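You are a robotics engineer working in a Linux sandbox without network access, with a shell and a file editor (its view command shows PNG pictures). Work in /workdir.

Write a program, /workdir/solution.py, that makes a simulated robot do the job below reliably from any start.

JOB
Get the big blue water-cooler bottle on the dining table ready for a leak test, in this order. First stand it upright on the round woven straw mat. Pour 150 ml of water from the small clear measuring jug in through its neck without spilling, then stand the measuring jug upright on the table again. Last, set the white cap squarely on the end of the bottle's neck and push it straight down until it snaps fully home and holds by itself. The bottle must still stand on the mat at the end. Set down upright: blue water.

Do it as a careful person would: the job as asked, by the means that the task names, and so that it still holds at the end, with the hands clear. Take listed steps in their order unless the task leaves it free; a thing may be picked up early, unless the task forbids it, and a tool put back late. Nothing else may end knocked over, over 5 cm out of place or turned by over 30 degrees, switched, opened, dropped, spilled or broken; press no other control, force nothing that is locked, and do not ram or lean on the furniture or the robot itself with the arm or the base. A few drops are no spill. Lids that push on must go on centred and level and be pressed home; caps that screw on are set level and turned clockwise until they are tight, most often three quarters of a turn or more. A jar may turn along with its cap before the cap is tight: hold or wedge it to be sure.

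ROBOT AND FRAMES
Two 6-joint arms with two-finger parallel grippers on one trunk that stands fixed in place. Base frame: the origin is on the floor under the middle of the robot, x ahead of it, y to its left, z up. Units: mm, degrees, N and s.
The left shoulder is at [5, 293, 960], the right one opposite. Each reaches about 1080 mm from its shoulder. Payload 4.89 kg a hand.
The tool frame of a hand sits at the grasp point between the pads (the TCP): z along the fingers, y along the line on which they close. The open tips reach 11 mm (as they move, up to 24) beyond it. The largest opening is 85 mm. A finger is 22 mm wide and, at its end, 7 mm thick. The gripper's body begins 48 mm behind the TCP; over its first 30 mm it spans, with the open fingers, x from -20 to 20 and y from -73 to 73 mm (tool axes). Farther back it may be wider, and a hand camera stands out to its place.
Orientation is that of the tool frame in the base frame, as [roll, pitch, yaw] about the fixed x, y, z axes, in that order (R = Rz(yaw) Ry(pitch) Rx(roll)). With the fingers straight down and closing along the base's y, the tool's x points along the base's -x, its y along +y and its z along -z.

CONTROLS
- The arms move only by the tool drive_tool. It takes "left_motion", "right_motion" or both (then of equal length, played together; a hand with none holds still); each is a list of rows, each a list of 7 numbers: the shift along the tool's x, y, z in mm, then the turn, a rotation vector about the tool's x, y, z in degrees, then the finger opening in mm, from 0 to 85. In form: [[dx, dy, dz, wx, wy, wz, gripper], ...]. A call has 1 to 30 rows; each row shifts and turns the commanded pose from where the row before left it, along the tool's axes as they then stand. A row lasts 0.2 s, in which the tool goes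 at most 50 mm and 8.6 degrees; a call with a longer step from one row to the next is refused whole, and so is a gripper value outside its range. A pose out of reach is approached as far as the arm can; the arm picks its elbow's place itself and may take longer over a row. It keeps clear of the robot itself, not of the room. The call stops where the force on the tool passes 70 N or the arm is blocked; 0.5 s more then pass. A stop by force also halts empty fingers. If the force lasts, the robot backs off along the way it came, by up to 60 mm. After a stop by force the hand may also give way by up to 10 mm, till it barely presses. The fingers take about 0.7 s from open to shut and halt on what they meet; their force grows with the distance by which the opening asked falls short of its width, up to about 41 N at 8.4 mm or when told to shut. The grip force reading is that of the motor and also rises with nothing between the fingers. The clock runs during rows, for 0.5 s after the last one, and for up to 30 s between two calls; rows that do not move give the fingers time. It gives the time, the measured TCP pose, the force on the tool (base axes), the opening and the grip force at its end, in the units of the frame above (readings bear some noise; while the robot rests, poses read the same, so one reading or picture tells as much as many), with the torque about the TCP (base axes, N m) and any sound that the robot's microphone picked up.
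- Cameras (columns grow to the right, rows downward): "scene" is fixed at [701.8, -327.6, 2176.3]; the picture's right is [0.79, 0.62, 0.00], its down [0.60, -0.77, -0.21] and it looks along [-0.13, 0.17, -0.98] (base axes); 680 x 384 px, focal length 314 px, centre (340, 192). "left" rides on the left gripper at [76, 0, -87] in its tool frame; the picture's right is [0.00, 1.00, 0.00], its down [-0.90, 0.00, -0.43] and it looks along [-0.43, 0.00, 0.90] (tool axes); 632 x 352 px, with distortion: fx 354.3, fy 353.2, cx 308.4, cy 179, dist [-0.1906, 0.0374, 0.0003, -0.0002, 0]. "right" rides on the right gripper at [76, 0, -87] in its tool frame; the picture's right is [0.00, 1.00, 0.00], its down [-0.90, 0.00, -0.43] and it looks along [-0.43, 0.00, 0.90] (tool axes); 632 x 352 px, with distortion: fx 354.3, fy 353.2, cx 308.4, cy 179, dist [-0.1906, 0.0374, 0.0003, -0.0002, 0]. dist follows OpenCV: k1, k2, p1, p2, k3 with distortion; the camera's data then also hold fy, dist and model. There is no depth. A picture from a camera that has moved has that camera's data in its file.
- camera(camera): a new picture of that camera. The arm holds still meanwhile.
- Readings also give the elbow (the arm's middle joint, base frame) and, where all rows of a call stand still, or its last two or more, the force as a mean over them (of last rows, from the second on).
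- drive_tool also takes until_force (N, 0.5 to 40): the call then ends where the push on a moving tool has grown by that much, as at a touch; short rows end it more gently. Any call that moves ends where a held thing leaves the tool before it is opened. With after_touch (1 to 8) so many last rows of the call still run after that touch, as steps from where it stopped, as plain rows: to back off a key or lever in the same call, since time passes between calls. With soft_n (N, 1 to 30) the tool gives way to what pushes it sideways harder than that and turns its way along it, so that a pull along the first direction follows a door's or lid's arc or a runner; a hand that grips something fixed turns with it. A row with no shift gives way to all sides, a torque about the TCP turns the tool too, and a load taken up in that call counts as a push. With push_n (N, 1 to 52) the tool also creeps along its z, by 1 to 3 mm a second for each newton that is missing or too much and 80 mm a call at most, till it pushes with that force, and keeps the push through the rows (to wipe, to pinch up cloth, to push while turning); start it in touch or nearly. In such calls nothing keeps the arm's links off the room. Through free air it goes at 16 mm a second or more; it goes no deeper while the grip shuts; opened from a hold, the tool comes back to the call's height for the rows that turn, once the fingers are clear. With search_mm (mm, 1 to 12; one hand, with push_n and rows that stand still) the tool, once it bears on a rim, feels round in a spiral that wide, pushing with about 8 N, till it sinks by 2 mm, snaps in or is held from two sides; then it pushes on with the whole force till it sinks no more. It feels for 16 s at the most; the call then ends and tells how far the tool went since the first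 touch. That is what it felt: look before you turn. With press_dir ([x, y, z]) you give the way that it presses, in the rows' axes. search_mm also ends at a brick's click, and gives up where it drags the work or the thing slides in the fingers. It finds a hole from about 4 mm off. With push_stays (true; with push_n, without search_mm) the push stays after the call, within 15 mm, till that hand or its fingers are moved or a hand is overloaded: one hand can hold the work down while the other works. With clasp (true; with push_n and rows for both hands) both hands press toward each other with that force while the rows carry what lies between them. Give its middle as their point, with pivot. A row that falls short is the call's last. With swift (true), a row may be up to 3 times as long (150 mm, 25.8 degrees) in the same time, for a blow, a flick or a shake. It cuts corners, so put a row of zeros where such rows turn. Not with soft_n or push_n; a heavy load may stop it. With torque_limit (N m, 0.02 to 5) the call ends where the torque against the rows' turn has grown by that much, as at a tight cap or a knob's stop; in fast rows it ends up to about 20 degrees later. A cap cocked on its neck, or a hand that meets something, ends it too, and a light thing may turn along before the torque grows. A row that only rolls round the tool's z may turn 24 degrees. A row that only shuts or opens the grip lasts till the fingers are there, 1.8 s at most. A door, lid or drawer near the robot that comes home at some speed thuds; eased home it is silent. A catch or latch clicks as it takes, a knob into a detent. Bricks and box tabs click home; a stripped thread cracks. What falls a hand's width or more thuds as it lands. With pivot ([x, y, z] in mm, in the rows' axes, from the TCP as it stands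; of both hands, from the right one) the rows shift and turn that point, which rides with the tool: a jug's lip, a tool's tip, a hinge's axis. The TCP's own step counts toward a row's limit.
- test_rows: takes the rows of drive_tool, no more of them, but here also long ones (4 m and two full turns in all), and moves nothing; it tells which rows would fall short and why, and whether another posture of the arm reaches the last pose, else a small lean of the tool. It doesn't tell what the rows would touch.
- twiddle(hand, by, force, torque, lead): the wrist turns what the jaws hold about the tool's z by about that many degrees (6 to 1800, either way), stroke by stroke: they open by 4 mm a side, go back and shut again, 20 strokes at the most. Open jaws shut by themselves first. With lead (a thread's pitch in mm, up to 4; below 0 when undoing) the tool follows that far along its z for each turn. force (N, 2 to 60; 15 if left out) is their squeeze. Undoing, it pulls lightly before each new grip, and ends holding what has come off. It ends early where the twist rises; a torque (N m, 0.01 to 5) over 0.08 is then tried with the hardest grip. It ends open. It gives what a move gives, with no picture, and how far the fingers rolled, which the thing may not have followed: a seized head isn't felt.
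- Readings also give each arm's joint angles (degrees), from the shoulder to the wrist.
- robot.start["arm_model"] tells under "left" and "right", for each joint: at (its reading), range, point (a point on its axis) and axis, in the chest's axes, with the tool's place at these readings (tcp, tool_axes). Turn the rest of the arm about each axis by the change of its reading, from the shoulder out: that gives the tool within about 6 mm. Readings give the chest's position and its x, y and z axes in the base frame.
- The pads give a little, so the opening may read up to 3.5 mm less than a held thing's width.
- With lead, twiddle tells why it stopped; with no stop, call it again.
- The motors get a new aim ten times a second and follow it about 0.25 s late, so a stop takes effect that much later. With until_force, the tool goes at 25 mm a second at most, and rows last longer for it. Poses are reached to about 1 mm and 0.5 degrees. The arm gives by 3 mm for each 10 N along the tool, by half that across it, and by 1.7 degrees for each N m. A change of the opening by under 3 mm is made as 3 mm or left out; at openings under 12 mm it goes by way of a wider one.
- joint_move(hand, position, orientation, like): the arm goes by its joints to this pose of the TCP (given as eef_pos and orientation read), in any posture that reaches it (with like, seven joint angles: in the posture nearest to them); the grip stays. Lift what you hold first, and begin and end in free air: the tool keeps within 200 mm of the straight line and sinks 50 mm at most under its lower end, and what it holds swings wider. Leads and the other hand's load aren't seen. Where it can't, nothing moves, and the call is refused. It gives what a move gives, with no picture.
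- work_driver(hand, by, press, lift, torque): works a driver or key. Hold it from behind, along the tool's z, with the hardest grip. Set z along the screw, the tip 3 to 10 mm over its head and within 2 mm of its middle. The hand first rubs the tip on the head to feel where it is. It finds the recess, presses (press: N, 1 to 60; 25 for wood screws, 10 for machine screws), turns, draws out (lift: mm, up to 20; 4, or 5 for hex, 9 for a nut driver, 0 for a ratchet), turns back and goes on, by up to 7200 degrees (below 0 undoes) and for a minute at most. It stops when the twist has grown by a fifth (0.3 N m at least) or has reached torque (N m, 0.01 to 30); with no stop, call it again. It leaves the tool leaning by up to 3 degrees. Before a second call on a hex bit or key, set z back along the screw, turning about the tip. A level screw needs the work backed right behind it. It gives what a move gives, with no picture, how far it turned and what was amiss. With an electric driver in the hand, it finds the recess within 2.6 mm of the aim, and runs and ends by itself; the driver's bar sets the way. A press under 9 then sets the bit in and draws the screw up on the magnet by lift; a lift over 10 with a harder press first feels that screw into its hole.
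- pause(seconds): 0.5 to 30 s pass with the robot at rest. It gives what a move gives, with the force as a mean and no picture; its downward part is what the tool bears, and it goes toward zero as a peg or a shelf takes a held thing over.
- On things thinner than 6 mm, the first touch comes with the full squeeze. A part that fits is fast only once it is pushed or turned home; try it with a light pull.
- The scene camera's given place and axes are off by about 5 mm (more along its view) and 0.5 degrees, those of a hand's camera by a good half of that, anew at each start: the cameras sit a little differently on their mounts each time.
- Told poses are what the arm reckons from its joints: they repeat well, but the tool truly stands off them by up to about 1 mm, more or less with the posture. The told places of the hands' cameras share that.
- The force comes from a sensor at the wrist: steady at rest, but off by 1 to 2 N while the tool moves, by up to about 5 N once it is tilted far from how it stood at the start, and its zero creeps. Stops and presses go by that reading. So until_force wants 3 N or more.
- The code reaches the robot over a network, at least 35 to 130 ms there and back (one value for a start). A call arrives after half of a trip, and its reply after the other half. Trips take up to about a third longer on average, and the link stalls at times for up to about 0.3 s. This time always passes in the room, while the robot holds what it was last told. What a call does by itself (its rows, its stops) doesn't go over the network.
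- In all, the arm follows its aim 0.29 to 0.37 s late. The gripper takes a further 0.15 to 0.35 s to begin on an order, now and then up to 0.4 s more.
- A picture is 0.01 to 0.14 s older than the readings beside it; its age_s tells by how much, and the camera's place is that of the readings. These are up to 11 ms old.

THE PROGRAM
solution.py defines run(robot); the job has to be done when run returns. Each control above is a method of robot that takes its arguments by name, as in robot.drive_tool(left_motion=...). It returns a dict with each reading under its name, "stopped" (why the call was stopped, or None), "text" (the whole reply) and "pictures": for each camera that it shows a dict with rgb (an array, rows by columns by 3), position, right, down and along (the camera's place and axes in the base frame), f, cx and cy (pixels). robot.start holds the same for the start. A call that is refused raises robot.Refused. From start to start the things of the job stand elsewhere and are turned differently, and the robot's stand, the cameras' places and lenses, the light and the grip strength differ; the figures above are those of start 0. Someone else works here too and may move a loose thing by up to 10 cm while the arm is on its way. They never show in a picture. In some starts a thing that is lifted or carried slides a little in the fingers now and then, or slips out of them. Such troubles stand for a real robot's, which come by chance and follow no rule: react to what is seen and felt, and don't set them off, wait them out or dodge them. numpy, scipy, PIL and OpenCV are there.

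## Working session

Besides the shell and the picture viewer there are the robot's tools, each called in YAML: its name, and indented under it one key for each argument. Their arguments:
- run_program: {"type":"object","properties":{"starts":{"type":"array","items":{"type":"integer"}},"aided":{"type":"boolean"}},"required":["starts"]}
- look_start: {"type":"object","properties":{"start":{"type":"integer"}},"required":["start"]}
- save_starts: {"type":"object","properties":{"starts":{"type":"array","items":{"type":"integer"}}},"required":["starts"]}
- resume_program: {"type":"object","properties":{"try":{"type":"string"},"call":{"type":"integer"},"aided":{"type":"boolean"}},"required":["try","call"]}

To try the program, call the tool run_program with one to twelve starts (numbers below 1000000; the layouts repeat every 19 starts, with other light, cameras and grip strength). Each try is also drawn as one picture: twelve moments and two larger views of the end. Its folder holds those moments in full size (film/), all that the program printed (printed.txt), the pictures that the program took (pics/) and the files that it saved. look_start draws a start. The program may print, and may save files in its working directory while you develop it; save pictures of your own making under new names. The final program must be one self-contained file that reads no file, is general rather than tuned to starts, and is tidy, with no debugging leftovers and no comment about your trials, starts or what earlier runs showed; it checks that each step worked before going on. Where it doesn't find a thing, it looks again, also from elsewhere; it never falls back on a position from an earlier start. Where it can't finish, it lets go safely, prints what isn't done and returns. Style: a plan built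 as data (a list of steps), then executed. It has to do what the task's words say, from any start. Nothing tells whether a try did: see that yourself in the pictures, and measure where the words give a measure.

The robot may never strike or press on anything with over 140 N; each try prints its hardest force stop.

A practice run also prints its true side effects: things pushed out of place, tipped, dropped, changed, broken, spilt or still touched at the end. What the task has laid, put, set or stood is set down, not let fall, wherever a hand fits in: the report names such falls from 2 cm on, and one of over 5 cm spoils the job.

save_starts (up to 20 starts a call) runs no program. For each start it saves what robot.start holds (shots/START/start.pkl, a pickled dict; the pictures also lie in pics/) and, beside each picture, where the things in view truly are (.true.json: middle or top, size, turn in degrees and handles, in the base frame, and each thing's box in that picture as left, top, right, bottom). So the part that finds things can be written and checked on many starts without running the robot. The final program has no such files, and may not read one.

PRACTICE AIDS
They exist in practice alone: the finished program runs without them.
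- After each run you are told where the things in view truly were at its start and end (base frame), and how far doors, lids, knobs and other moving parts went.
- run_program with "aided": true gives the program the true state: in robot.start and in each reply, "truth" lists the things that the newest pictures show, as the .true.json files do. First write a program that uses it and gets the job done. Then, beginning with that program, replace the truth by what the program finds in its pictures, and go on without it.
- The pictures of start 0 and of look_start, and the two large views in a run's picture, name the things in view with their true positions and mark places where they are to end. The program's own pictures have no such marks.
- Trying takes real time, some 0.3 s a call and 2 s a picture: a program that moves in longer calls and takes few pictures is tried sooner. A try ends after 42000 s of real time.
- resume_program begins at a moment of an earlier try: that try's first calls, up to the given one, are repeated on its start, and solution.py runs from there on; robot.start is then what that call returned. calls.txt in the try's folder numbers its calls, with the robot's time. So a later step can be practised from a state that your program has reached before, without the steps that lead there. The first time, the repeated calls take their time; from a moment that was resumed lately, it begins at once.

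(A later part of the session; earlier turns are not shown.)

```bash
cd /workdir/dev; sed -n 1,360p p5_job.py
```

```text
# ---------------------------------------------------------------- the work place

# Each standing thing as a stack of upright posts: radius and height.
POSTS = {"bottle": [(BOTTLE_RADIUS, 352), (103, 385), (38, 420), (NECK_RADIUS + 1, BOTTLE_HEIGHT + 1)],
         "jug": [(RIM_RADIUS + 1, JUG_HEIGHT)], "cap": [(CAP_RADIUS, CAP_HEIGHT)], "mat": []}
# The floor for clearances where the fingers have to come close to the table.
GRASP_FLOOR = TABLE - 22


class Cell:
    """The robot and what it knows about the things on the table."""

    def __init__(self, robot):
        self.robot, self.state = robot, dict(robot.start)
        self.arms = self.left, self.right = [Arm(self, hand) for hand in HANDS]
        self.place = {}                         # the foot of each thing
        self.handle = self.lip = None           # headings of the jug's handle, and of its lip when it was taken
        self.water = None                       # the middle of the water's surface in the jug
        self.volume = self.rest = None          # ml in the jug, and ml that are to stay in it
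        self.pour_yaw = self.way_in = None      # the heading of the pour, and the left tool's path to it
        self.lookout = self.backdrop = None     # the right tool's pose beside the neck, and its empty view
        self.snapped = False

    def note(self, reply):
        self.state.update(reply)
        self.snapped |= any(line.startswith("heard") and "snap" in line for line in reply["text"].splitlines())
        return reply

    @property
    def neck(self):
        """The middle of the end of the bottle's neck."""
        return self.place["bottle"] + UP * BOTTLE_HEIGHT

    def scene(self):
        return Picture(self.robot.camera(camera="scene")["pictures"]["scene"])

    def posts(self, **instead):
        """The standing things as upright posts; a thing may be put elsewhere, or left out with None."""
        held = {arm.holds: None for arm in self.arms}
        posts = []
        for name, foot in {**self.place, **held, **instead}.items():
            if foot is not None:
                posts += [(foot, radius, foot[2] + top) for radius, top in POSTS[name]]
                if name == "jug":
                    grip = foot if self.handle is None else foot + heading(self.handle) * 70
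                    posts.append((grip, 90 if self.handle is None else 18, TABLE + BAR_HEIGHT + 6))
        return posts

    def overviews(self):
        """Pictures of the whole table: the scene camera's, again with the arms aside, then the hands' own."""
        if not self.place:
            yield self.scene()
        for arm in self.arms:
            arm.park(self.posts())
            yield self.scene()
        for arm, y in ((self.left, 400), (self.right, -250), (self.left, 100)):
            arm.travel(viewpoint([720, y, TABLE], 0, 80, 720), self.posts())
            yield arm.view()
            arm.park(self.posts())

    def survey(self, *names):
        """Find things anywhere on the table."""
        missing = list(names)
        for picture in self.overviews():
            for name in list(missing):
                others = self.posts(**dict.fromkeys(missing)) if name in ("cap", "jug") else ()
                foot = find(picture, name, TABLE_MIDDLE, TABLE_REACH, posts=others)
                if foot is not None:
                    self.place[name] = foot
                    missing.remove(name)
            if not missing:
                return
        raise Trouble(f"the {' and the '.join(missing)} cannot be seen")

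    def see(self, picture, name):
        """Update a thing's place from a hand camera's picture; tell whether it was seen."""
        near = self.place[name]
        foot = find(picture, name, near, 125, near[2])
        if foot is not None:
            self.place[name] = foot
        return foot is not None

    def see_jug(self, picture, name):
        """As `see`, from above, with the surface of the jug's water and the heading of its handle."""
        self.water = find_water(picture, self.place[name], 125)
        if self.water is not None:
            self.place[name] = at(self.water, TABLE)
        elif not self.see(picture, name):
            return False
        handle = find_handle(picture, self.place[name])
        if handle is not None:
            self.handle = handle
        return handle is not None

    def home_in(self, arm, name, choices, see=None, instead=None, **how):
        """Go to the start of the best of `choices()` and look, until the thing stands where that path expects it.

        Returns the picture, and the path shifted to where the thing was last seen.
        """
        for attempt in range(6):
            path = arm.best(choices(), self.posts(**(instead or {})), **how)
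            if path is None:
                raise Trouble(f"the {name} is out of the {arm.hand} hand's reach")
            expected = self.place[name]
            arm.travel(path[0], self.posts())
            picture = arm.view()
            if not (see or self.see)(picture, name):
                arm.shun()
                if attempt % 2:
                    self.survey(name)
            elif gap(expected, self.place[name]) < 30:
                return picture, np.array([moved(tool, self.place[name] - expected) for tool in path])
        raise Trouble(f"the {name} was not seen clearly")

    def reach_for(self, arm, name, choices):
        """Bring the open fingers up to a thing; returns the path that was chosen for taking it."""
        arm.opening = OPENINGS[name]
        return self.home_in(arm, name, choices, instead={name: None}, floor=GRASP_FLOOR)[1]


def views_of(target, yaw, downs, distance, leeway=180, flips=(False,)):
    """One-pose paths that look at a point: the nearer to this heading and to the first of the dips, the better."""
    return [(viewpoint(target, yaw + off, down, distance, flip)[None], abs(off) / leeway / 3 + rank / 6)
            for rank, down in enumerate(downs) for off in np.linspace(-leeway, leeway, 13) for flip in flips]


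# ---------------------------------------------------------------- getting ready

def find_things(cell):
    cell.survey("bottle", "mat", "cap", "jug")


def true_camera(cell):
    """Look at the cap from three sides to learn how the left hand's camera sits on its mount."""
    arm, pictures, caps = cell.left, [], []
    for yaw, downs in ((85, (62, 80, 100, 118)), (0, (90, 70, 110)), (-85, (62, 80, 100))):
        picture, _ = cell.home_in(arm, "cap", lambda: views_of(cell.place["cap"] + UP * CAP_HEIGHT, yaw, downs, 215, 36))
        pictures.append(picture)
        caps.append(cell.place["cap"])
    found, misfit = true_mount(pictures, caps)
    if misfit > 2.0:
        raise Trouble("the views of the cap do not agree")
    arm.mount, cell.place["cap"] = found[:6], at(found[6:8], TABLE)


def ease_of_taking(cell, name, foot):
    """How well a thing at this place stays clear of the bottle, and can be taken once that is on the mat."""
    way = np.linspace(cell.place["bottle"], cell.place["mat"], 40)
    own = cell.posts(**{**dict.fromkeys(cell.place), name: foot})
    if min(gap(xy, centre) - radius for xy, radius, _ in own for centre in way) < BOTTLE_RADIUS + 15:
        return 0.0
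    choices, margin = (cap_grasps(foot), 55.0) if name == "cap" else (jug_grasps(foot, cell.handle), 30.0)
    posts = cell.posts(**{name: None, "bottle": cell.place["mat"]})
    return max(cell.left.rate(path, posts, margin, opening=OPENINGS[name], alone=True, floor=0.0) for path, _ in choices)


def free_place(cell, name, size):
    """The nearest bare spot on the table from which a thing of this radius is easily taken."""
    cell.left.park(cell.posts())
    places = spots(cell.place[name], 450, 30, TABLE)
    places = places[bare_wood(cell.scene(), places, size) & (np.abs(places[:, :2] - TABLE_MIDDLE) < TABLE_REACH).all(1)]
    others = cell.posts(**{name: None}) + [(cell.place["mat"], MAT_RADIUS + 50, np.inf)]
    for place in sorted(places, key=lambda place: gap(place, cell.place[name])):
        if room_around(place + UP * size, size, others) >= 0 and ease_of_taking(cell, name, place) > 0.9:
            return place
    raise Trouble(f"there is no free place for the {name}")


def make_room(cell):
    """Shift the cap and the jug if the bottle would strike them, or keep the hand from them."""
    look_into_jug(cell)
    watch_mat(cell)
    for name, take, put, size, least in (("cap", take_cap, put_cap, 60, 0.7), ("jug", take_jug, put_jug, 100, 0.38)):
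        if ease_of_taking(cell, name, cell.place[name]) < least:
            spot = free_place(cell, name, size)
            take(cell)
            cell.place[name] = spot
            put(cell)


# ---------------------------------------------------------------- the bottle

NECK_GRIP_HEIGHT, CARRY_HEIGHT = BOTTLE_HEIGHT - 25, 32.0
# How far off the mat's middle the bottle may stand.
ON_MAT = 18.0


def watch_mat(cell):
    """Put the left camera where it sees the mat, also while the bottle comes down on it."""
    cell.home_in(cell.left, "mat", lambda: views_of(cell.place["mat"], -80, [52], 640, 60, (False, True)),
                 instead={"bottle": cell.place["mat"]}, enough=90.0)


def bottle_ways(bottle, mat):
    """Paths for the right hand: in to the neck, over to the mat, and out again."""
    ways = []
    for yaw, swing in itertools.product(range(10, 110, 10), range(-15, 61, 15)):
        start = pose(bottle + UP * NECK_GRIP_HEIGHT, aim(yaw, 40))
        end = pose(mat + UP * (NECK_GRIP_HEIGHT + MAT_HEIGHT), aim(yaw + swing, 40))
        ways.append((np.array([backed(start, 110), *between(start, end, 4), backed(end, 110)]), abs(swing) / 400))
    return ways


def place_bottle(cell):
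    """Carry the bottle by its neck, just above the table, and stand it on the middle of the mat."""
    arm, planned = cell.right, cell.place["mat"]
    watch_mat(cell)
    path = cell.reach_for(arm, "bottle", lambda: bottle_ways(cell.place["bottle"], cell.place["mat"]))
    arm.feel_along(path[:2])
    arm.grasp("bottle", pose(cell.place["bottle"]))
    unladen = arm.read("ft_force")[2]
    arm.shift(UP * CARRY_HEIGHT, 45)
    for _ in range(7):
        arm.check_hold()
        if unladen - arm.read("ft_force")[2] < 3:
            raise Trouble("the bottle does not hang in the fingers")
        cell.see(cell.left.view(), "mat")
        if gap(cell.place["mat"], planned) > 30:
            raise Trouble("the mat is not where it was", make_room)
        if gap(arm.tool[:3, 3], cell.place["mat"]) < 6:
            put_bottle(cell, TABLE + MAT_HEIGHT)
            cell.see(cell.left.view(), "mat")
            return
        arm.creep([pose(cell.place["mat"] + UP * (NECK_GRIP_HEIGHT + CARRY_HEIGHT), path[-1, :3, :3])], 5.0)
    raise Trouble("something is in the bottle's way", make_room)


def put_bottle(cell, height=TABLE):
    arm = cell.right
    arm.set_down(height)
    cell.place["bottle"] = at(arm.held[:3, 3], height)
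    arm.release(110)


def off_mat(cell):
    return gap(cell.place["bottle"], cell.place["mat"]) > ON_MAT


def gauge_neck(cell):
    """Measure the neck from two sides with the left camera; the bottle must stand upright on the mat."""
    cell.right.park(cell.posts())
    arm, foot = cell.left, at(cell.place["bottle"], TABLE + MAT_HEIGHT)
    along = bearing(foot - arm.kin.base)
    pictures, tools = [], []
    for yaw in (along - 80, along):
        path = arm.best(views_of(foot + UP * (BOTTLE_HEIGHT - 20), yaw, [18], 225, 24, (True, False)), cell.posts())
        if path is None:
            raise Trouble("the neck cannot be seen from two sides")
        arm.travel(path[0], cell.posts())
        pictures.append(arm.view())
        tools.append(arm.tool)
    foot = find_neck(pictures, foot)
    if foot is None:
        arm.shunned += tools
        cell.survey("bottle")
        raise Trouble("the neck is not seen over the mat")
    cell.place["bottle"] = foot
    if off_mat(cell):
        raise Trouble("the bottle does not stand on the middle of the mat")


def watch_neck(cell):
    """Choose the heading of the pour, and put the right camera where it sees that from the side."""
    arm, foot = cell.right, cell.place["bottle"]
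    toward = bearing(cell.left.kin.base - foot)

    def merit(off):
        sweep = np.array([tipped(cell.neck, toward + off, tilt) for tilt in (50, 65, 88)])
        rates = [cell.left.rate(sweep @ jug_grip(side), cell.posts(), 10.0, opening=5, alone=True) for side in (-1, 1)]
        return min(rates) - abs(off) / 150

    cell.pour_yaw = toward + max(range(-30, 31, 10), key=merit)
    middle = cell.neck + UP * 45 - heading(cell.pour_yaw) * 25
    path = arm.best([view for flip, lift in ((False, -35), (True, 35))
                     for view in views_of(middle + UP * lift, cell.pour_yaw - 90, [14], 320, 18, (flip,))], cell.posts())
    if path is None:
        raise Trouble("the right hand cannot watch the neck")
    arm.mount = np.zeros(6)
    arm.travel(path[0], cell.posts())
    picture = arm.view()
    offset = neck_offset(picture, foot)
    if offset is None or np.abs(offset / [14, 14, 2.5]).max() > 1:
        arm.shun()
        raise Trouble("the neck is not where it was measured")
    arm.mount[:3] = -picture.axes @ (picture.axes[0] * offset[0] + UP * offset[1])
    cell.lookout, cell.backdrop = path[0], picture


def side_view(cell):
    """The right camera's picture from beside the neck."""
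    arm = cell.right
    if np.linalg.norm((arm.tool - cell.lookout)[:3, 3]) > 10:
        arm.travel(cell.lookout, cell.posts())
    return arm.view()


def neck_view(cell):
    """A side view, which must show the neck where it was measured."""
    picture = side_view(cell)
    offset = neck_offset(picture, cell.place["bottle"])
    if offset is None or np.abs(offset[:2]).max() > 2.0:
        raise Trouble("the neck is not where it was measured", gauge_neck)
    return picture


# ---------------------------------------------------------------- the jug

PINCH_RADIUS, PINCH_HEIGHT = 42.5, 107.0


def jug_frame(foot, lip):
    """A standing jug's frame: x points to the part of the rim that serves as its lip."""
    return pose(foot, turn(UP, lip))


def jug_grip(side, lean=0.0):
    """The tool's pose in that frame: fingers down astride the wall opposite the lip, the camera to one side."""
    return pose([-PINCH_RADIUS, 0, PINCH_HEIGHT], turn([1, 0, 0], lean) @ aim(90 * side, 90))


def jug_grasps(foot, handle, toward=None):
    """Paths down to the wall beside the handle and up again, best with the lip toward a heading."""
    grasps = []
    for off, side, lean in itertools.product((-110, -80, -50, 50, 80, 110), (-1, 1), (0, -18, 18)):
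        lip = handle + 180 + off
        tool = jug_frame(foot, lip) @ jug_grip(side, lean)
        penalty = abs(lean) / 50 + abs(off) / 500 + (0 if toward is None else abs(wrap(lip - toward)) / 500)
        grasps.append((np.array([backed(tool, 70), tool, moved(tool, UP * 130)]), penalty))
    return grasps


def look_into_jug(cell):
    arm = cell.left
    arm.opening = 85.0
    return cell.home_in(arm, "jug", lambda: views_of(cell.place["jug"] + UP * JUG_HEIGHT, 0, (90, 84), 250),
                        cell.see_jug)[0]


def gauge_water(cell):
    """Measure the water in the standing jug, from above and at a slant."""
    arm = cell.left
    above = look_into_jug(cell)
    path = None if cell.water is None else arm.best(
        views_of(cell.water + UP * 15, cell.handle + 90, (45, 55, 65), 215), cell.posts())
    if path is None:
        arm.shun()
        raise Trouble("the water in the jug cannot be seen from two sides")
    arm.travel(path[0], cell.posts())
    water, share = fit([(picture, "teal", water_outline) for picture in (above, arm.view())], cell.water, 30, (9, 4, 2))
    if share < 0.55:
        arm.shun()
        raise Trouble("the views of the water do not agree")
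    cell.volume = volume_under(water[2] - TABLE)
    if cell.rest is None and cell.volume < POUR_ML:
        raise Trouble("there is too little water in the jug")


def take_jug(cell):
```

```bash
cd /workdir/dev; sed -n 361,700p p5_job.py; cat tail.py e14.py
```

```text
    """Pinch the jug's wall: held so, it cannot swing in the fingers as it would on its handle."""
    arm, stood = cell.left, cell.place["jug"]
    path = cell.reach_for(arm, "jug", lambda: jug_grasps(cell.place["jug"], cell.handle, cell.pour_yaw))
    if gap(cell.place["jug"], stood) > 15:
        arm.shun()
        raise Trouble("the jug is not where its handle was seen")
    arm.feel_along(path[:2])
    cell.lip = bearing(cell.place["jug"] - arm.tool[:3, 3])
    arm.grasp("jug", jug_frame(cell.place["jug"], cell.lip))
    arm.shift(UP * 130, 110)
    arm.check_hold()


def put_jug(cell):
    """Stand the jug upright at its place, turned much as it was."""
    arm, posts = cell.left, cell.posts()
    if arm.held[2, 2] < 0.95:
        passed = np.linalg.norm((cell.way_in - arm.tool)[:, :3, 3], axis=1).argmin()
        arm.follow(cell.way_in[passed::-1], 220, 38)
    stands = [(jug_frame(cell.place["jug"], cell.lip + off) @ np.linalg.inv(arm.grip), abs(off) / 200)
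              for off in range(-180, 180, 15)]
    path = arm.best([(np.array([moved(tool, UP * 130), tool]), penalty) for tool, penalty in stands], posts, floor=TABLE - 70)
    if path is None:
        raise Trouble("the jug's place is out of reach")
    arm.travel(path[0], posts, 220, 40)
    arm.check_hold()
    arm.set_down(TABLE)
    cell.handle += bearing(arm.held[:3, 0]) - cell.lip
    arm.release(70)


# ---------------------------------------------------------------- pouring

LIP = np.array([RIM_RADIUS, 0, JUG_HEIGHT])
# A flow (ml/s) that neither dribbles nor spreads wider than the neck, and the water's height over the lip at it.
FLOW, HEAD = 34.0, 5.5
# The lip's place short of the neck's middle, and the gap between the jug's wall and the neck's rim.
LIP_SHORT, WALL_GAP = 5.0, 4.0
# A shortfall (ml) that is surely more than the error of measuring.
SHORTFALL = 22.0


def volume_under(level):
    """Millilitres in the upright jug, filled to this height above its foot."""
    return math.pi * (bore(level) ** 3 - bore(JUG_FLOOR) ** 3) / BORE_TAPER / 3000


def tilt_for(volume, head):
    """The tilt at which so much water stands this high above the jug's lip."""
    tilts = np.radians(np.arange(100, 20, -0.5))[:, None]
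    slices = np.linspace(JUG_FLOOR, JUG_HEIGHT, 243)
    edge = bore(JUG_HEIGHT) + ((slices - JUG_HEIGHT) * np.cos(tilts) - head) / np.sin(tilts)
    u = np.clip(edge / bore(slices), -1, 1)
    wet = bore(slices) ** 2 * (np.arccos(u) - u * np.sqrt(1 - u * u))
    return np.interp(volume, wet.mean(1) * (JUG_HEIGHT - JUG_FLOOR) / 1000, np.degrees(tilts[:, 0]))


def tipped(neck, yaw, tilt):
    """The jug's pose with its lip just over the neck and its wall clear of the neck's rim."""
    over = WALL_GAP + (NECK_RADIUS - LIP_SHORT) / math.tan(math.radians(np.clip(tilt + 2, 40, 90)))
    R = turn(UP, yaw) @ turn([0, 1, 0], tilt)
    return pose(neck + UP * over - heading(yaw) * LIP_SHORT - R @ LIP, R)


def pouring(cell, tilt, shift=(0, 0, 0)):
    """The left tool's pose for that."""
    return moved(tipped(cell.neck, cell.pour_yaw, tilt), shift) @ np.linalg.inv(cell.left.grip)


def water_owed(cell):
    return cell.rest is None or cell.volume - cell.rest > SHORTFALL


def way_to_neck(cell):
    """From upright beside the bottle, up and over to its neck, tilting well short of pouring."""
    ready, ways = min(tilt_for(cell.volume, 0) - 9, 58), []

    def beside(share, off, out, up):
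        return pouring(cell, ready * share, heading(cell.pour_yaw - off) * out + UP * up)

    for start, off in itertools.product(((90, 190, 70), (70, 230, 0), (45, 290, -130), (35, 310, -210)), (90, 60, 38)):
        way = [beside(0, *start), beside(0.7, off, 170, 40), beside(1, max(off, 70), 85, 24), beside(1, 0, 0, 22)]
        ways.append((np.concatenate([between(a, b, 3)[:-1] for a, b in zip(way, way[1:])] + [way[-1:]]), (90 - off) / 500))
    return cell.left.best(ways, cell.posts(), enough=14.0)


def bring_jug(cell):
    """Bring the jug's lip over the neck, and see from the side how the jug now sits in the fingers."""
    arm = cell.left
    way = way_to_neck(cell)
    if way is None:
        raise Trouble("there is no way to the neck with the jug")
    cell.way_in = way
    arm.travel(way[0], cell.posts(), 150, 30)
    neck_view(cell)
    arm.follow(way[1:], 120, 18)
    arm.check_hold()
    picture, jug = neck_view(cell), arm.held
    picture.rgb -= cell.backdrop.rgb * np.median((picture.rgb + 5) / (cell.backdrop.rgb + 5))
    slip = find_motion(picture, None, jug_outline(jug, picture.eye), arm.tool[:3, 3], jug[:3, [0, 2, 1]].T, (6, 17, 4))
    if slip is None:
        cell.right.shun()
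        raise Trouble("the jug is not seen over the neck", watch_neck)
    slid = apply(slip @ jug, LIP) - apply(jug, LIP)
    if np.linalg.norm(slid) > 13:
        raise Trouble("the jug has slid far in the fingers")
    arm.grip = np.linalg.inv(arm.tool) @ moved(jug, slid)


def pour(cell):
    """Tip the jug about its lip in one steady sweep, up to the tilt that leaves the right rest in it."""
    arm = cell.left
    brink = tilt_for(cell.volume, 0) - 4
    arm.line(pouring(cell, brink), 40, 10)
    arm.check_hold()
    if cell.rest is None:
        cell.rest = cell.volume - POUR_ML
    rows = min(round((cell.volume - cell.rest) / FLOW / 0.2), 24)
    steady = tilt_for(np.linspace(cell.volume, cell.rest, rows + 1), HEAD)
    tilts = [*np.linspace(brink, steady[0], 4)[1:-1], *steady, steady[-1] - 8, steady[-1] - 16]
    stopped = arm.drive(arm.rows_through([pouring(cell, tilt) for tilt in tilts]))["stopped"]
    if stopped:
        raise Trouble(f"the pour was stopped: {stopped}")


def check_amount(cell):
    """The jug must stand on the table again, with as much less water in it as was to be poured."""
    gauge_water(cell)
    print(f"About {POUR_ML + cell.rest - cell.volume:.0f} ml have been poured.")
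    if water_owed(cell):
        raise Trouble("too little was poured", take_jug)


# ---------------------------------------------------------------- the cap

CAP_GRIP_HEIGHT = 24.0
# How far the cap slides down over the neck; how far shut fingers reach beyond the TCP, and their width.
CAP_DEPTH, FINGERTIPS, FINGER_WIDTH = 28.0, 24.0, 22.0
# How readily the arm gives along the tool's axes; a push that allows for it has no sideways part.
GIVE = (0.5, 0.5, 1.0)


def cap_grasps(foot):
    tools = [(pose(foot + UP * CAP_GRIP_HEIGHT, aim(yaw, down)), abs(yaw) / 300 + (down - 45) / 150)
             for yaw in range(-105, 106, 15) for down in (45, 58)]
    return [(np.array([backed(tool, 65), tool, moved(tool, UP * 90)]), penalty) for tool, penalty in tools]


def take_cap(cell):
    arm = cell.left
    path = cell.reach_for(arm, "cap", lambda: cap_grasps(cell.place["cap"]))
    arm.feel_along(path[:2])
    arm.grasp("cap", pose(at(arm.tool[:3, 3], TABLE), turn(UP, bearing(arm.tool[:3, 2]))))
    arm.shift(UP * 90, 150)
    arm.check_hold()


def cap_held_at(cell, foot, yaw):
    """The left tool's pose that holds the cap level with its foot at this point."""
    return pose(foot, turn(UP, yaw)) @ np.linalg.inv(cell.left.grip)


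def put_cap(cell):
    arm = cell.left
    tools = [cap_held_at(cell, cell.place["cap"], yaw) for yaw in range(-105, 106, 15)]
    path = arm.best([(np.array([moved(tool, UP * 90), tool, backed(tool, 65)]), 0) for tool in tools], cell.posts(),
                    load=NO_LOAD, opening=OPENINGS["cap"], floor=GRASP_FLOOR)
    if path is None:
        raise Trouble("the cap's place is out of reach")
    arm.travel(path[0], cell.posts())
    arm.set_down(TABLE)
    arm.release(65)


def bring_cap(cell):
    """Hold the cap level above the neck."""
    arm = cell.left
    tools = [cap_held_at(cell, cell.neck, yaw) for yaw in range(-105, 46, 15)]
    path = arm.best([(np.array([moved(tool, UP * 40), moved(tool, -UP * CAP_DEPTH)]), 0) for tool in tools],
                    cell.posts(bottle=cell.place["bottle"] - UP * 60), load=NO_LOAD, opening=2 * CAP_RADIUS)
    if path is None:
        raise Trouble("the neck is out of reach with the cap")
    arm.travel(path[0], cell.posts())
    arm.check_hold()


def sight_cap(cell):
    """See how the cap sits in the fingers: from the side, and along that line of sight with the hand's own camera."""
    arm = cell.left
    side, own, width = neck_view(cell), arm.view(masked=False), arm.read("width")
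    cap = arm.held
    slip = find_motion(side, "pale", cap_outline(squeezed(cap, width), side.eye), arm.tool[:3, 3],
                       (side.axes[0], UP, cap[:3, 1]), (9, 14, 12))
    if slip is None:
        cell.right.shun()
        raise Trouble("the cap is not seen over the neck", watch_neck)
    cap = slip @ cap
    rim = ring(UP * CAP_HEIGHT, CAP_RADIUS, 120)
    far_rim = apply(squeezed(cap, width), rim[rim[:, 0, 0] > 10])
    slip = find_motion(own, "pale", far_rim, cap[:3, 3], (cap[:3, 1], cap[:3, 0], UP), (5, 10, 0.5))
    if slip is not None:
        sight = np.cross(UP, side.axes[0])
        cap = moved(cap, sight * ((slip @ cap - cap)[:3, 3] @ sight))
    arm.grip = np.linalg.inv(arm.tool) @ cap


def cap_is_on(cell):
    """Whether the side view shows the cap level and right down on the neck of the upright bottle."""
    picture, foot = side_view(cell), cell.neck - UP * CAP_DEPTH
    motion = find_motion(picture, "pale", cap_outline(pose(foot), picture.eye), foot,
                         (picture.axes[0], UP, np.cross(UP, picture.axes[0])), (9, 14, 9))
    if motion is None:
        return False
    seen = apply(motion, foot)
    return gap(seen, foot) < 9 and abs(seen[2] - foot[2]) < 4.5 and motion[2, 2] > 0.996


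def seat_cap(cell):
    """Lower the cap over the neck, feeling round if it bears on the rim, and let go of it."""
    arm = cell.left

    def down():
        return arm.held[2, 3] < cell.neck[2] - CAP_DEPTH + 6

    for aside in ([0, 0, 0], [0, 2.5, 0], [0, -2.5, 0], [2.5, 0, 0]):
        sight_cap(cell)
        arm.line(cap_held_at(cell, cell.neck + UP * 5 + aside, bearing(arm.held[:3, 0])), 80)
        for force in (4.0, 6.0):
            if not down():
                arm.touch_down(CAP_DEPTH + 8, force, 3.0)
        if not down():
            arm.push_down(6, 2, search_mm=7)
        arm.check_hold()
        if down():
            arm.release(60)
            return
        arm.shift(UP * (cell.neck[2] + 40 - arm.held[2, 3]), 60)
    raise Trouble("the cap does not go over the neck", gauge_neck)


def press_cap(cell):
    """Push the seated cap straight down with the shut fingertips until it is heard to snap home."""
    arm = cell.left
    if not cap_is_on(cell):
        raise Trouble("the cap does not sit squarely on the neck")
    top, choices = cell.neck + UP * (CAP_HEIGHT - CAP_DEPTH), []
    for yaw, down in itertools.product(range(-105, 46, 15), (90, 65, 55, 45)):
        R = aim(yaw, down)
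        tool = pose(top - R @ [0 if down == 90 else -FINGER_WIDTH / 2, 0, FINGERTIPS], R)
        choices.append((np.array([moved(tool, UP * 40), tool]), (90 - down) / 100))
    path = arm.best(choices, cell.posts(bottle=None), opening=0)
    if path is None:
        raise Trouble("the cap cannot be pushed from above")
    arm.travel(path[0], cell.posts())
    arm.opening = 0.0
    arm.line(moved(path[1], UP * 10), 100)
    met = arm.touch_down(18, 4.0, 3.0)
    for force, rows in ((32, 6), (52, 12)):
        if met and not cell.snapped:
            arm.push_down(force, rows, GIVE)
    arm.follow([path[0], moved(path[0], heading(bearing(arm.kin.base - top)) * 130)], 150)
    if not cell.snapped:
        raise Trouble("the cap was not heard to snap")


def check_result(cell):
    if not cap_is_on(cell):
        raise Trouble("the cap is not seen home on the upright bottle")


# ---------------------------------------------------------------- the plan

Step = collections.namedtuple("Step", "aim action retry_from wanted", defaults=[lambda cell: True])

PLAN = [
    Step("find the things", find_things, find_things),
    Step("true the left camera", true_camera, true_camera),
    Step("make room for the bottle", make_room, make_room),
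    Step("stand the bottle on the mat", place_bottle, place_bottle, off_mat),
    Step("check the bottle on the mat", gauge_neck, place_bottle),
    Step("set a camera beside the neck", watch_neck, gauge_neck),
    Step("measure the water in the jug", gauge_water, gauge_water, water_owed),
    Step("take the jug", take_jug, gauge_water, water_owed),
    Step("bring the jug to the neck", bring_jug, gauge_water, water_owed),
    Step("pour 150 ml into the bottle", pour, gauge_water, water_owed),
    Step("stand the jug on the table", put_jug, check_amount, lambda cell: cell.left.holds == "jug"),
    Step("check the amount poured", check_amount, check_amount),
    Step("take the cap", take_cap, take_cap),
    Step("bring the cap to the neck", bring_cap, take_cap),
    Step("set the cap on the neck", seat_cap, take_cap),
    Step("press the cap home", press_cap, press_cap),
    Step("check the capped bottle", check_result, press_cap),
]
ATTEMPTS = 5
PUT_DOWN = {"bottle": put_bottle, "jug": put_jug, "cap": put_cap}


def let_go(cell):
    """Put down what the hands hold, or open them and draw back where they have lost it; tell whether they are free."""
    for arm, _ in itertools.product(cell.arms, range(3)):
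        try:
            if arm.holds and arm.holding():
                PUT_DOWN[arm.holds](cell)
            elif arm.holds:
                if arm.held[2, 3] < TABLE + 200:
                    cell.place[arm.holds] = at(arm.held[:3, 3], TABLE)
                arm.release(110 if arm.holds == "bottle" else 70)
        except (Trouble, cell.robot.Refused) as trouble:
            print(f"Trouble in letting go: {trouble}.")
    return not any(arm.holds for arm in cell.arms)


def run(robot):
    cell, actions = Cell(robot), [step.action for step in PLAN]
    setbacks, index = collections.Counter(), 0
    while index < len(PLAN):
        step = PLAN[index]
        try:
            if step.wanted(cell):
                step.action(cell)
            index += 1
        except (Trouble, robot.Refused) as trouble:
            print(f"Could not {step.aim}: {trouble}.")
            setbacks[step.aim] += 1
            if not let_go(cell) or setbacks[step.aim] == ATTEMPTS:
                print("Not done: " + "; ".join(later.aim for later in PLAN[index:]) + ".")
                return
            index = actions.index(getattr(trouble, "back_to", None) or step.retry_from)
    print("The bottle stands on the mat, filled and capped.")


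# ================================================================ development only
import pickle, time, builtins
LOG = open('log.txt', 'w', buffering=1)
def log(*a, **k): builtins.print(*a, file=LOG)
def print(*a, **k): log(*a); builtins.print(*a)
np.set_printoptions(precision=1, suppress=True, linewidth=200)
def thing(tr, n):
    l = [t for t in (tr or []) if n in t['name']]
    return l[0] if l else None
class Spy:
    def __init__(s, robot):
        s.r = robot; s.start = robot.start; s.n = 0; s.tag = ''; s.state = dict(robot.start); s.t0 = time.time(); s.truth = None; s.cell = None; s.k = 0
    def __getattr__(s, name):
        f = getattr(s.r, name)
        if not callable(f) or name == 'Refused': return f
        def g(**k):
            r = f(**k); s.k += 1
            if name == 'camera':
                s.n += 1; s.truth = r.get('truth')
                c = s.cell
                pickle.dump(dict(pictures=r['pictures'], truth=r.get('truth'), state={k: v for k, v in s.state.items() if k not in ('pictures', 'arm_model')},
                                 cell=dict(place=dict(c.place), handle=c.handle, pour_yaw=c.pour_yaw, mount=[a.mount.copy() for a in c.arms], grip=[a.grip for a in c.arms], tool=[a.tool for a in c.arms])),
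                            open(f'v{s.n:02d}_{k["camera"]}_{s.tag}.pkl', 'wb'))
            else:
                s.state.update(r)
                extra = [l for l in r['text'].split('\n') if not l.startswith(('t:', 'left_', 'right_', 'chest', 'left joints', 'right joints'))]
                if extra: log('      ', r.get('t'), [e[:260] for e in extra])
            return r
        return g
def show(arm, tag):
    log('   ', tag, 't', arm.cell.state['t'], arm.read('eef_pos'), arm.read('orientation'), 'F', arm.read('ft_force'), 'M', arm.read('moment') * 100, 'w', arm.read('width'), arm.read('grip_force'))
def step(cell, f):
    spy = cell.robot; spy.tag = f.__name__; g0 = cell.left.grip
    f(cell)
    err = {}
    for k, n in (('bottle', 'gallon'), ('mat', 'mat'), ('cap', ' cap'), ('jug', 'measuring')):
        t = thing(spy.truth, n)
        if t and k in cell.place:
            c = np.array(t['centre'], float) - (21 * heading(t['yaw']) if k == 'jug' else 0)
            if k not in (cell.left.holds, cell.right.holds): err[k] = (cell.place[k] - c)[:2].round(1).tolist()
    save(cell, f.__name__)
    log(f.__name__, 'call', spy.k, 't', cell.state['t'], 'wall', round(time.time() - spy.t0), err, flush=True)
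    if g0 is not None and cell.left.grip is not None and g0 is not cell.left.grip:
        d = cell.left.grip @ np.linalg.inv(g0); log('    slip', d[:3, 3], Rotation.from_matrix(d[:3, :3]).as_rotvec(degrees=True))
def save(cell, tag):
    d = {k: v for k, v in vars(cell).items() if k not in ('robot', 'state', 'arms', 'left', 'right', 'backdrop')}
    pickle.dump(dict(cell=d, backdrop=cell.backdrop and vars(cell.backdrop), k=cell.robot.k,
                     arms=[{k: getattr(a, k) for k in ('opening', 'mount', 'holds', 'grip', 'load')} for a in cell.arms]), open(f'st_{cell.robot.k:03d}_{tag}.pkl', 'wb'))
def begin(robot, path=None):
    spy = Spy(robot); cell = spy.cell = Cell(spy)
    if path:
        d = pickle.load(open(path, 'rb')); vars(cell).update(d['cell']); spy.k = d['k']
        if d['backdrop']: cell.backdrop = Picture.__new__(Picture); vars(cell.backdrop).update(d['backdrop'])
        for a, v in zip(cell.arms, d['arms']): vars(a).update(v)
    return cell
def report(cell, f):
    if f is true_camera: print('    mount', cell.left.mount * [1, 1, 1, 10, 10, 10])
    if f is watch_neck: print('    mount', cell.right.mount * [1, 1, 1, 10, 10, 10])
    if f is gauge_water: print('    volume', round(cell.volume, 1), 'top view', round(volume_under(cell.water[2] - TABLE), 1))
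    if f is take_jug: show(cell.left, 'jug'); print('    pre', cell.water is not None and round(volume_under(cell.water[2] - TABLE), 1)); cell.left.view(); print('   ', thing(cell.robot.truth, 'measuring'))
    if f is take_cap: show(cell.left, 'cap')
    if f is bring_jug: show(cell.left, 'ready'); print('    tilt', np.degrees(np.arccos(cell.left.held[2, 2])).round(1), ready_tilt(cell).round(1), thing(cell.robot.truth, 'measuring'))
import os
DRY = True
class Logged:
    def __init__(s, f, g=None): s.f = f; s.g = g or f; s.__name__ = f.__name__
    def __eq__(s, o): return o is s.f or o is s
    def __call__(s, cell):
        g = lambda c: s.g(c); g.__name__ = s.__name__
        step(cell, g); report2(cell, s.f)
def report2(cell, f):
    if f is true_camera: log('    mount', cell.left.mount * [1, 1, 1, 10, 10, 10])
    if f is gauge_water: log('    volume', round(cell.volume, 1), 'top view', round(volume_under(cell.water[2] - TABLE), 1))
    if f in (seat_cap, check_result):
        t = thing(cell.robot.truth, ' cap'); log('    cap', t and (t['centre'], t['tilt'], t['foot_top_z']), 'neck', cell.neck)
def dry_pour(cell):
    arm = cell.left
    cell.rest = cell.volume
_Cell = Cell
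class Cell(_Cell):
    def __init__(s, robot): _Cell.__init__(s, robot); robot.cell = s
_push = Arm.push_down
def push_logged(s, force, *a, **k):
    _push(s, force, *a, **k); show(s, f'push {force}')
Arm.push_down = push_logged
_fm = find_motion
def find_motion(picture, tint, outline, pivot, axes, reach):
    t = time.process_time(); m = _fm(picture, tint, outline, pivot, axes, reach)
    log('      motion', reach, None if m is None else (apply(m, pivot) - pivot, Rotation.from_matrix(m[:3, :3]).as_rotvec(degrees=True)), 'cpu', round(time.process_time() - t, 2)); return m
PLAN = [p._replace(action=Logged(p.action, dry_pour if DRY and p.action is pour else None)) for p in PLAN]
_run = run
def run(robot): _run(Spy(robot))
```

```bash
cd /workdir; ls runs/ | tail -30; ls runs/043_start138 runs/044_start126 runs/045_start29; cat dev/mpk.py dev/e21.py dev/e20.py
```

```text
037_start141
037_start146
037_start151
038_start116
038_start119
038_start121
038_start126
038_start127
038_start135
038_start136
038_start138
038_start29
038_start32
038_start33
038_start9
039_start116
039_start119
039_start121
039_start126
039_start135
039_start136
039_start138
039_start29
039_start9
040_start138
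041_start126
042_start29
043_start138
044_start126
045_start29
runs/043_start138:
calls.txt
film
film.png
log.txt
pics
printed.txt
solution.py
v01_scene_far.pkl
v02_left_near0_90.pkl
v03_left_near-90_65.pkl
v04_left_near0_65.pkl
v05_left_near20_70.pkl

runs/044_start126:
calls.txt
film
film.png
log.txt
pics
printed.txt
solution.py
v01_scene_far.pkl
v02_left_near0_90.pkl
v03_left_near-90_65.pkl
v04_left_near0_65.pkl
v05_left_near90_65.pkl
v06_left_near20_70.pkl

runs/045_start29:
calls.txt
film
film.png
log.txt
pics
printed.txt
solution.py
v01_scene_far.pkl
v02_left_near0_90.pkl
v03_left_near-90_65.pkl
v04_left_near0_65.pkl
v05_left_near90_65.pkl
v06_left_near20_70.pkl
import sys,pickle
import numpy as np, cv2
from PIL import Image
out=sys.argv[1]; cols=int(sys.argv[2]); box=eval(sys.argv[3]); S=float(sys.argv[4]); fs=sys.argv[5:]
ims=[]
for f in fs:
    a=list(pickle.load(open(f,'rb'))['pictures'].values())[0]['rgb']
    if box: a=a[box[1]:box[3],box[0]:box[2]]
    a=cv2.resize(a,None,fx=S,fy=S,interpolation=cv2.INTER_CUBIC)
    cv2.putText(a,f[5:-4].replace('start',''),(4,14),0,0.45,(0,255,0),1); ims.append(Image.fromarray(a))
w=max(i.width for i in ims); h=max(i.height for i in ims)
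W=Image.new('RGB',(w*cols,h*((len(ims)+cols-1)//cols)))
for k,i in enumerate(ims): W.paste(i,(w*(k%cols),h*(k//cols)))
W.save(out)
def run(robot):
    cell = begin(robot); arm = cell.left; arm.opening = 85.
    arm.shift(UP * 150); arm.park([])
    cell.robot.tag = 'far'; cell.scene(); tr = cell.robot.truth
    for k, n in (('bottle', 'gallon'), ('mat', 'mat'), ('jug', 'measuring')):
        t = thing(tr, n); cell.place[k] = at(t['centre'], TABLE)
    c = np.array({657: (757, 26, 786), 721: (732, 260, 771), 668: (1035, 382, 772)}[round(cell.place['bottle'][0])], float)
    for yaw, down in ((0, 90), (-90, 65), (0, 65), (90, 65), (20, 70)):
        path = arm.best(views_of(c, yaw, [down], 215, 30), cell.posts())
        if path is None: print('no view', yaw, down); continue
        try: arm.travel(path[0], cell.posts())
        except Trouble as e: print(e); continue
        cell.robot.tag = f'near{yaw}_{down}'; arm.view(); t = thing(cell.robot.truth, ' cap')
    print(t)
def run(robot):
    cell = begin(robot); arm = cell.left
    find_things(cell)
    home = cell.place['cap'].copy()
    def cap():
        arm.view(); t = thing(cell.robot.truth, ' cap')
        if t is None: cell.scene(); t = thing(cell.robot.truth, ' cap')
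        return t
    path = cell.reach_for(arm, "cap", lambda: cap_grasps(cell.place["cap"]))
    R = path[1][:3, :3]
    rng = np.random.default_rng(int(abs(home[0] * 1000)) % 9999)
    for S in [53.0] * 14:
        t = cap()
        if t is None or t['tilt'] > 10 or gap(t['centre'], home) > 150: log('lost', t and (t['centre'], t['tilt'])); return
        tool = pose(at(t['centre'], TABLE + CAP_GRIP_HEIGHT), R)
        arm.opening = 80.
        arm.follow([backed(tool, 50), tool], 200)
        arm.jaws(S); ws = [(float(arm.read('width')), float(arm.read('grip_force')))]
        for i in range(1): cell.note(cell.robot.pause(seconds=0.5)); ws.append((float(arm.read('width')), float(arm.read('grip_force'))))
        ws = np.array(ws); out = 'ok'
        rel0 = np.array(cap()['centre']) - arm.tool[:3, 3]
        up = pose(home + UP * (CAP_GRIP_HEIGHT + 260), R)
        try:
            arm.shift(UP * 260, 200)
            out = 'carry'
            arm.follow([moved(up, [0, 70, 0]), moved(up, [0, -70, 0]), moved(up, [0, 70, 0]), moved(up, [0, -70, 0]), up], 230)
            out = 'ok'
        except Trouble as e: out = 'LEFT in ' + ('lift' if out == 'ok' else out)
        t = cap(); rel = t and np.array(t['centre']) - arm.tool[:3, 3] - rel0
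        log('T', S, 'w %.1f +-%.1f g %.1f' % (ws[:, 0].mean(), np.ptp(ws[:, 0]), ws[:, 1].mean()), out, 'rel', rel, 'tilt', t and t['tilt'], 'end', arm.read('width'), arm.read('grip_force'))
        if t and t['centre'][2] > 785:
            try: arm.shift(-UP * (t['centre'][2] - 772), 200)
            except Trouble: pass
        arm.jaws(80); arm.line(backed(arm.tool, 55), 200)
```

```bash
cd /workdir; python3 dev/mpk.py /tmp/m1.png 3 None 0.9 runs/043_start138/v*.pkl runs/044_start126/v0[1-4]*.pkl runs/045_start29/v0[1-3]*.pkl; tail -1 runs/04[345]*/log.txt
```

```text
tail: option used in invalid context -- 1
```

View /tmp/m1.png

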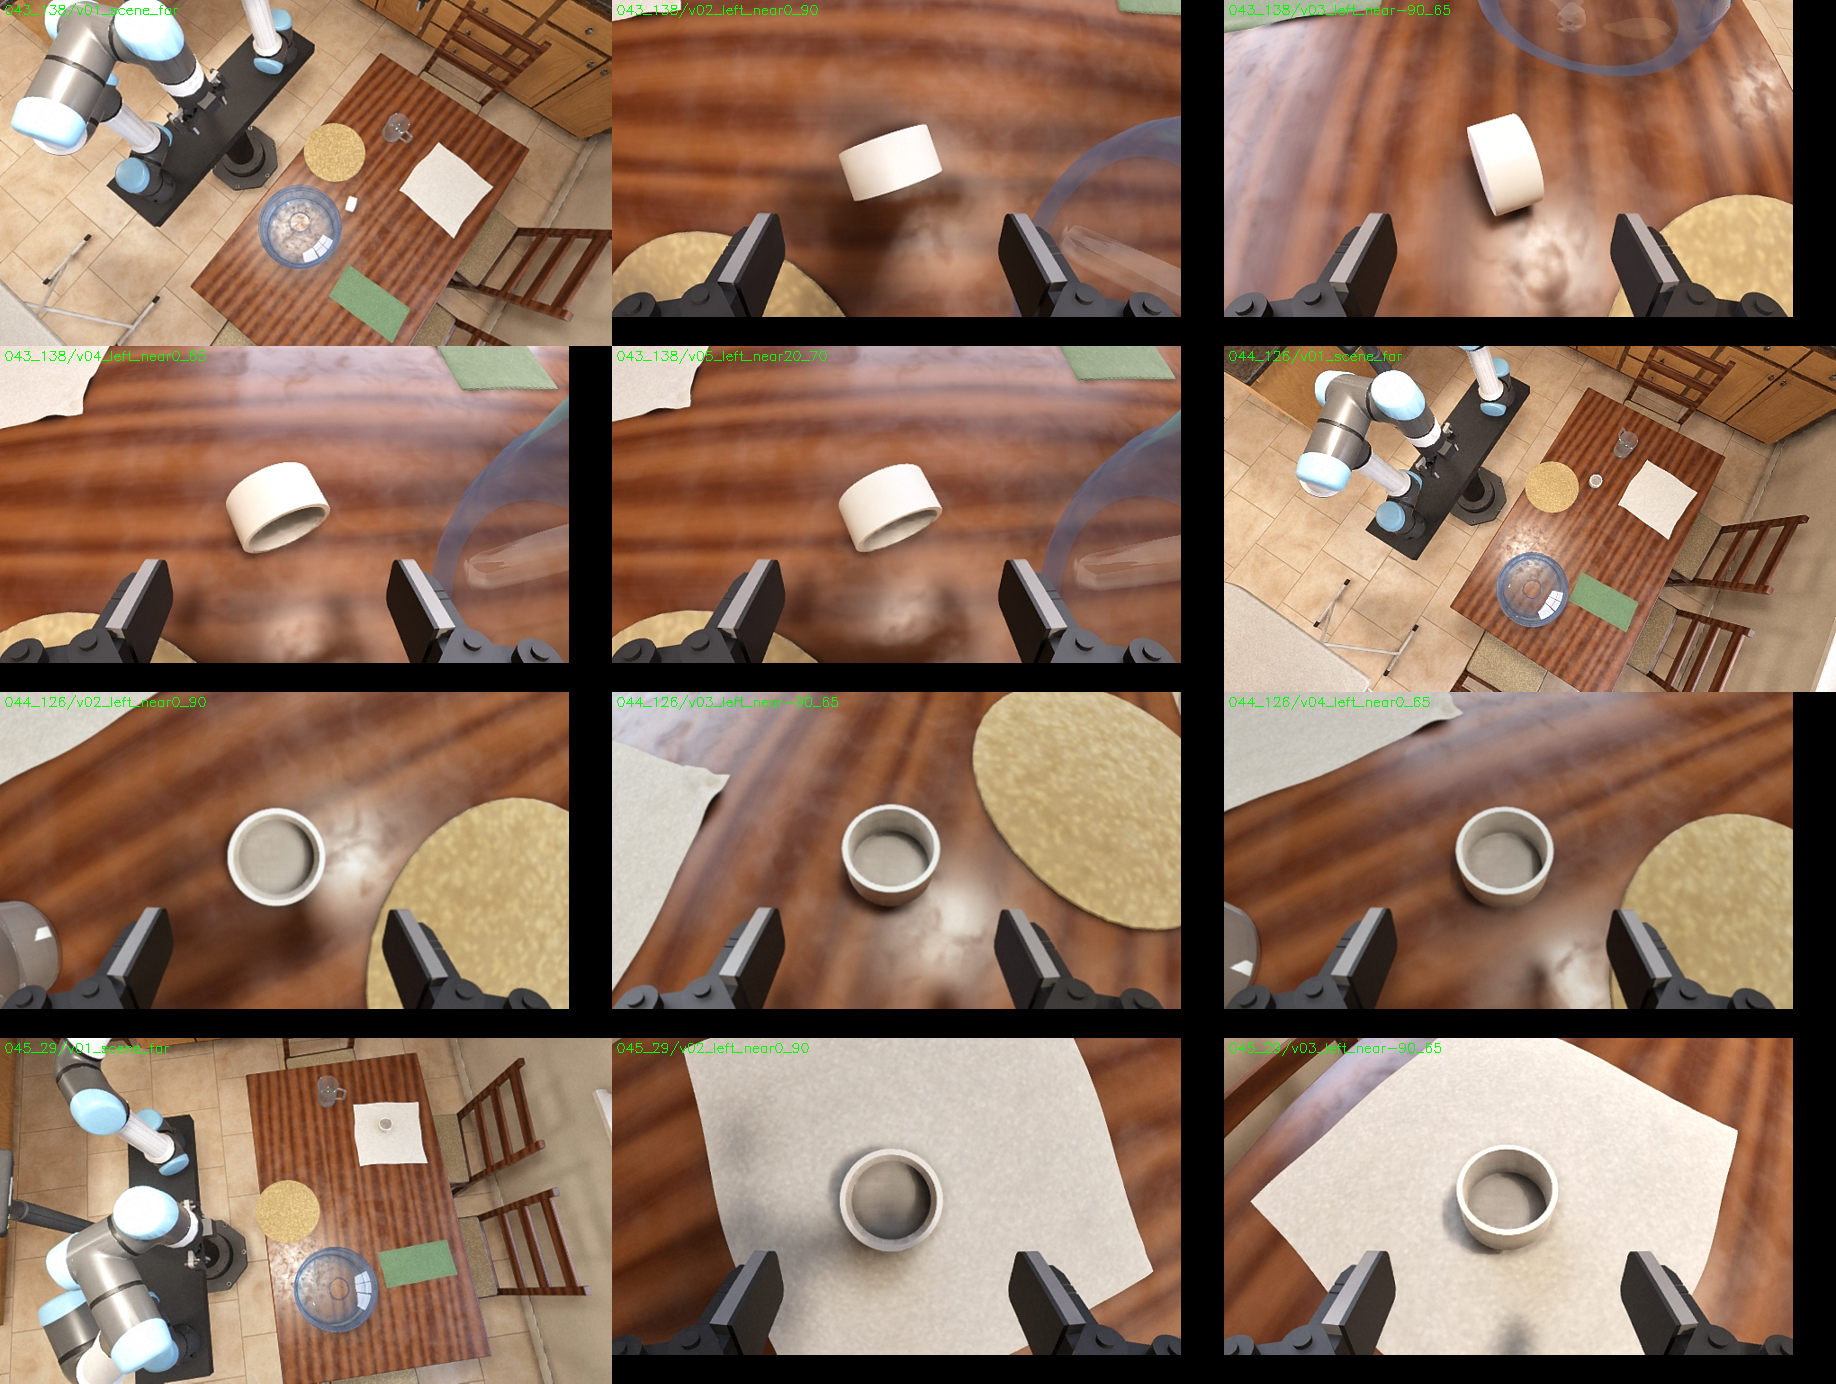

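```bash
cd /workdir; for d in runs/039_*; do echo $d; grep -E "^T|lost" $d/log.txt | cut -c1-120 | head -4; done; for d in runs/04[345]*; do tail -n 1 $d/log.txt | cut -c1-400; done; grep -h "^T 53" runs/038_*/log.txt | awk '{print $4,$5,$7}' | sort | uniq -c | sort -k3 | tail -30
```

```text
runs/039_start116
T 53.0 w 56.1 +-0.0 g 9.0 ok rel [-0.7  0.7 -0.5] tilt 1 end 56.1 8.8
T 53.0 w 56.1 +-0.0 g 8.8 ok rel [-0.4  1.2 -0.8] tilt 0 end 55.6 8.8
T 53.0 w 56.1 +-0.0 g 9.1 ok rel [-0.5  0.3 -0.7] tilt 1 end 56.1 8.5
T 53.0 w 56.1 +-0.0 g 8.6 ok rel [ -0.9  -0.5 -14. ] tilt 1 end 56.1 8.2
runs/039_start119
T 53.0 w 56.0 +-0.0 g 7.5 ok rel [0.9 0.5 0.1] tilt 1 end 56.0 7.4
T 53.0 w 56.0 +-0.0 g 7.2 ok rel [-1.1 -0.4 -6.7] tilt 2 end 56.0 6.7
T 53.0 w 56.0 +-0.0 g 7.3 ok rel [-1.6 -0.8 -6.5] tilt 1 end 56.0 6.7
T 53.0 w 56.0 +-0.0 g 7.1 ok rel [-1.5 -0.3 -2.7] tilt 0 end 56.0 6.9
runs/039_start121
T 53.0 w 55.9 +-0.0 g 6.5 ok rel [-1.  -0.1  0. ] tilt 2 end 55.9 6.6
T 53.0 w 56.4 +-0.0 g 6.6 ok rel [-1.1 -1.3  0.6] tilt 3 end 55.9 6.3
T 53.0 w 55.9 +-0.0 g 6.3 ok rel [-0.3  0.   0.2] tilt 3 end 55.9 6.5
T 53.0 w 55.9 +-0.0 g 7.2 ok rel [-0.3  0.5  0.3] tilt 0 end 55.9 6.4
runs/039_start126
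T 53.0 w 56.2 +-0.0 g 8.0 LEFT in lift rel [ -38.2  -91.1 -243.8] tilt 6 end 52.9 0.0
T 53.0 w 56.2 +-0.0 g 6.5 LEFT in carry rel [-156.6   61.6 -239.3] tilt 113 end 52.9 0.1
lost ([732.0, 260.0, 771.0], 180)
runs/039_start135
T 53.0 w 56.4 +-0.0 g 9.6 ok rel [0.9 0.5 0.3] tilt 0 end 56.4 8.7
T 53.0 w 56.7 +-0.0 g 8.3 ok rel [-0.2  0.7  0.7] tilt 0 end 56.4 8.1
T 53.0 w 56.4 +-0.0 g 8.3 ok rel [-2.1 -1.6 -0.2] tilt 2 end 56.4 7.5
T 53.0 w 55.9 +-0.0 g 8.9 ok rel [-0.4  0.4 -0.3] tilt 0 end 55.9 8.6
runs/039_start136
T 53.0 w 56.0 +-0.0 g 6.9 ok rel [0.  0.6 0.2] tilt 0 end 56.0 6.7
T 53.0 w 56.0 +-0.0 g 7.7 ok rel [-1.   0.4  0.1] tilt 2 end 56.0 6.8
T 53.0 w 56.0 +-0.0 g 6.8 ok rel [-0.1 -0.1 -0.1] tilt 0 end 56.0 6.8
T 53.0 w 56.0 +-0.0 g 7.0 ok rel [-1.5 -0.8 -1.1] tilt 5 end 56.0 6.6
runs/039_start138
T 53.0 w 56.4 +-0.0 g 7.2 LEFT in carry rel [-105.9  -79.  -243.9] tilt 90 end 53.2 0.0
lost ([757.0, 26.0, 786.0], 90)
runs/039_start29
T 53.0 w 56.0 +-0.0 g 8.0 ok rel [ 0.2  0.  -0.1] tilt 3 end 56.0 7.3
T 53.0 w 56.0 +-0.0 g 7.5 ok rel [ 0.2 -0.4  0. ] tilt 1 end 56.0 7.0
T 53.0 w 56.0 +-0.0 g 7.3 LEFT in lift rel [ 184.6  118.9 -244.8] tilt 91 end 53.2 0.1
lost ([1035.0, 382.0, 772.0], 180)
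runs/039_start9
T 53.0 w 55.1 +-0.0 g 10.0 ok rel [ 0.3 -0.6 -2.1] tilt 0 end 55.1 8.6
T 53.0 w 55.4 +-0.0 g 7.9 ok rel [0.5 0.2 0.4] tilt 1 end 55.4 7.8
T 53.0 w 55.1 +-0.0 g 8.1 ok rel [-0.7 -0.7 -3.9] tilt 0 end 55.1 9.3
T 53.0 w 55.1 +-0.0 g 8.8 ok rel [-0.8 -0.4 -9.9] tilt 1 end 55.1 8.9
{'name': 'water jug cap', 'centre': [757.0, 26.0, 786.0], 'size': [62.0, 62.0, 32.0], 'yaw': -71.0, 'tilt': 90, 'foot_top_z': [744.0, 828.0]}
{'name': 'water jug cap', 'centre': [732.0, 260.0, 771.0], 'size': [62.0, 62.0, 32.0], 'yaw': -154.0, 'tilt': 180, 'foot_top_z': [755.0, 787.0]}
{'name': 'water jug cap', 'centre': [1035.0, 382.0, 772.0], 'size': [62.0, 62.0, 32.0], 'yaw': -116.0, 'tilt': 180, 'foot_top_z': [756.0, 788.0]}
      1 55.6 +-0.0 7.0
      1 55.6 +-0.0 7.2
      2 56.0 +-0.0 7.2
      1 55.1 +-0.0 7.3
      1 55.6 +-0.0 7.3
      1 56.0 +-0.0 7.3
      1 56.0 +-0.0 7.5
      1 56.0 +-0.0 7.6
      1 55.6 +-0.0 7.7
      1 56.0 +-0.0 7.7
      1 56.2 +-0.0 7.8
      1 55.1 +-0.0 8.0
      1 55.5 +-0.0 8.1
      1 55.4 +-0.0 8.3
      1 55.9 +-0.0 8.3
      1 56.1 +-0.0 8.4
      1 55.6 +-0.0 8.5
      1 56.4 +-0.0 8.6
      1 56.1 +-0.0 8.7
      1 55.1 +-0.0 8.9
      1 55.5 +-0.0 8.9
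      1 56.4 +-0.0 9.2
      1 55.1 +-0.0 9.8
      1 55.3 +-0.3 7.9
      1 55.4 +-0.3 7.9
      1 55.4 +-0.3 8.5
      1 55.4 +-0.3 8.8
      1 55.9 +-0.5 8.5
      1 55.1 +-3.5 13.1
      1 55.6 +-4.4 17.4
```

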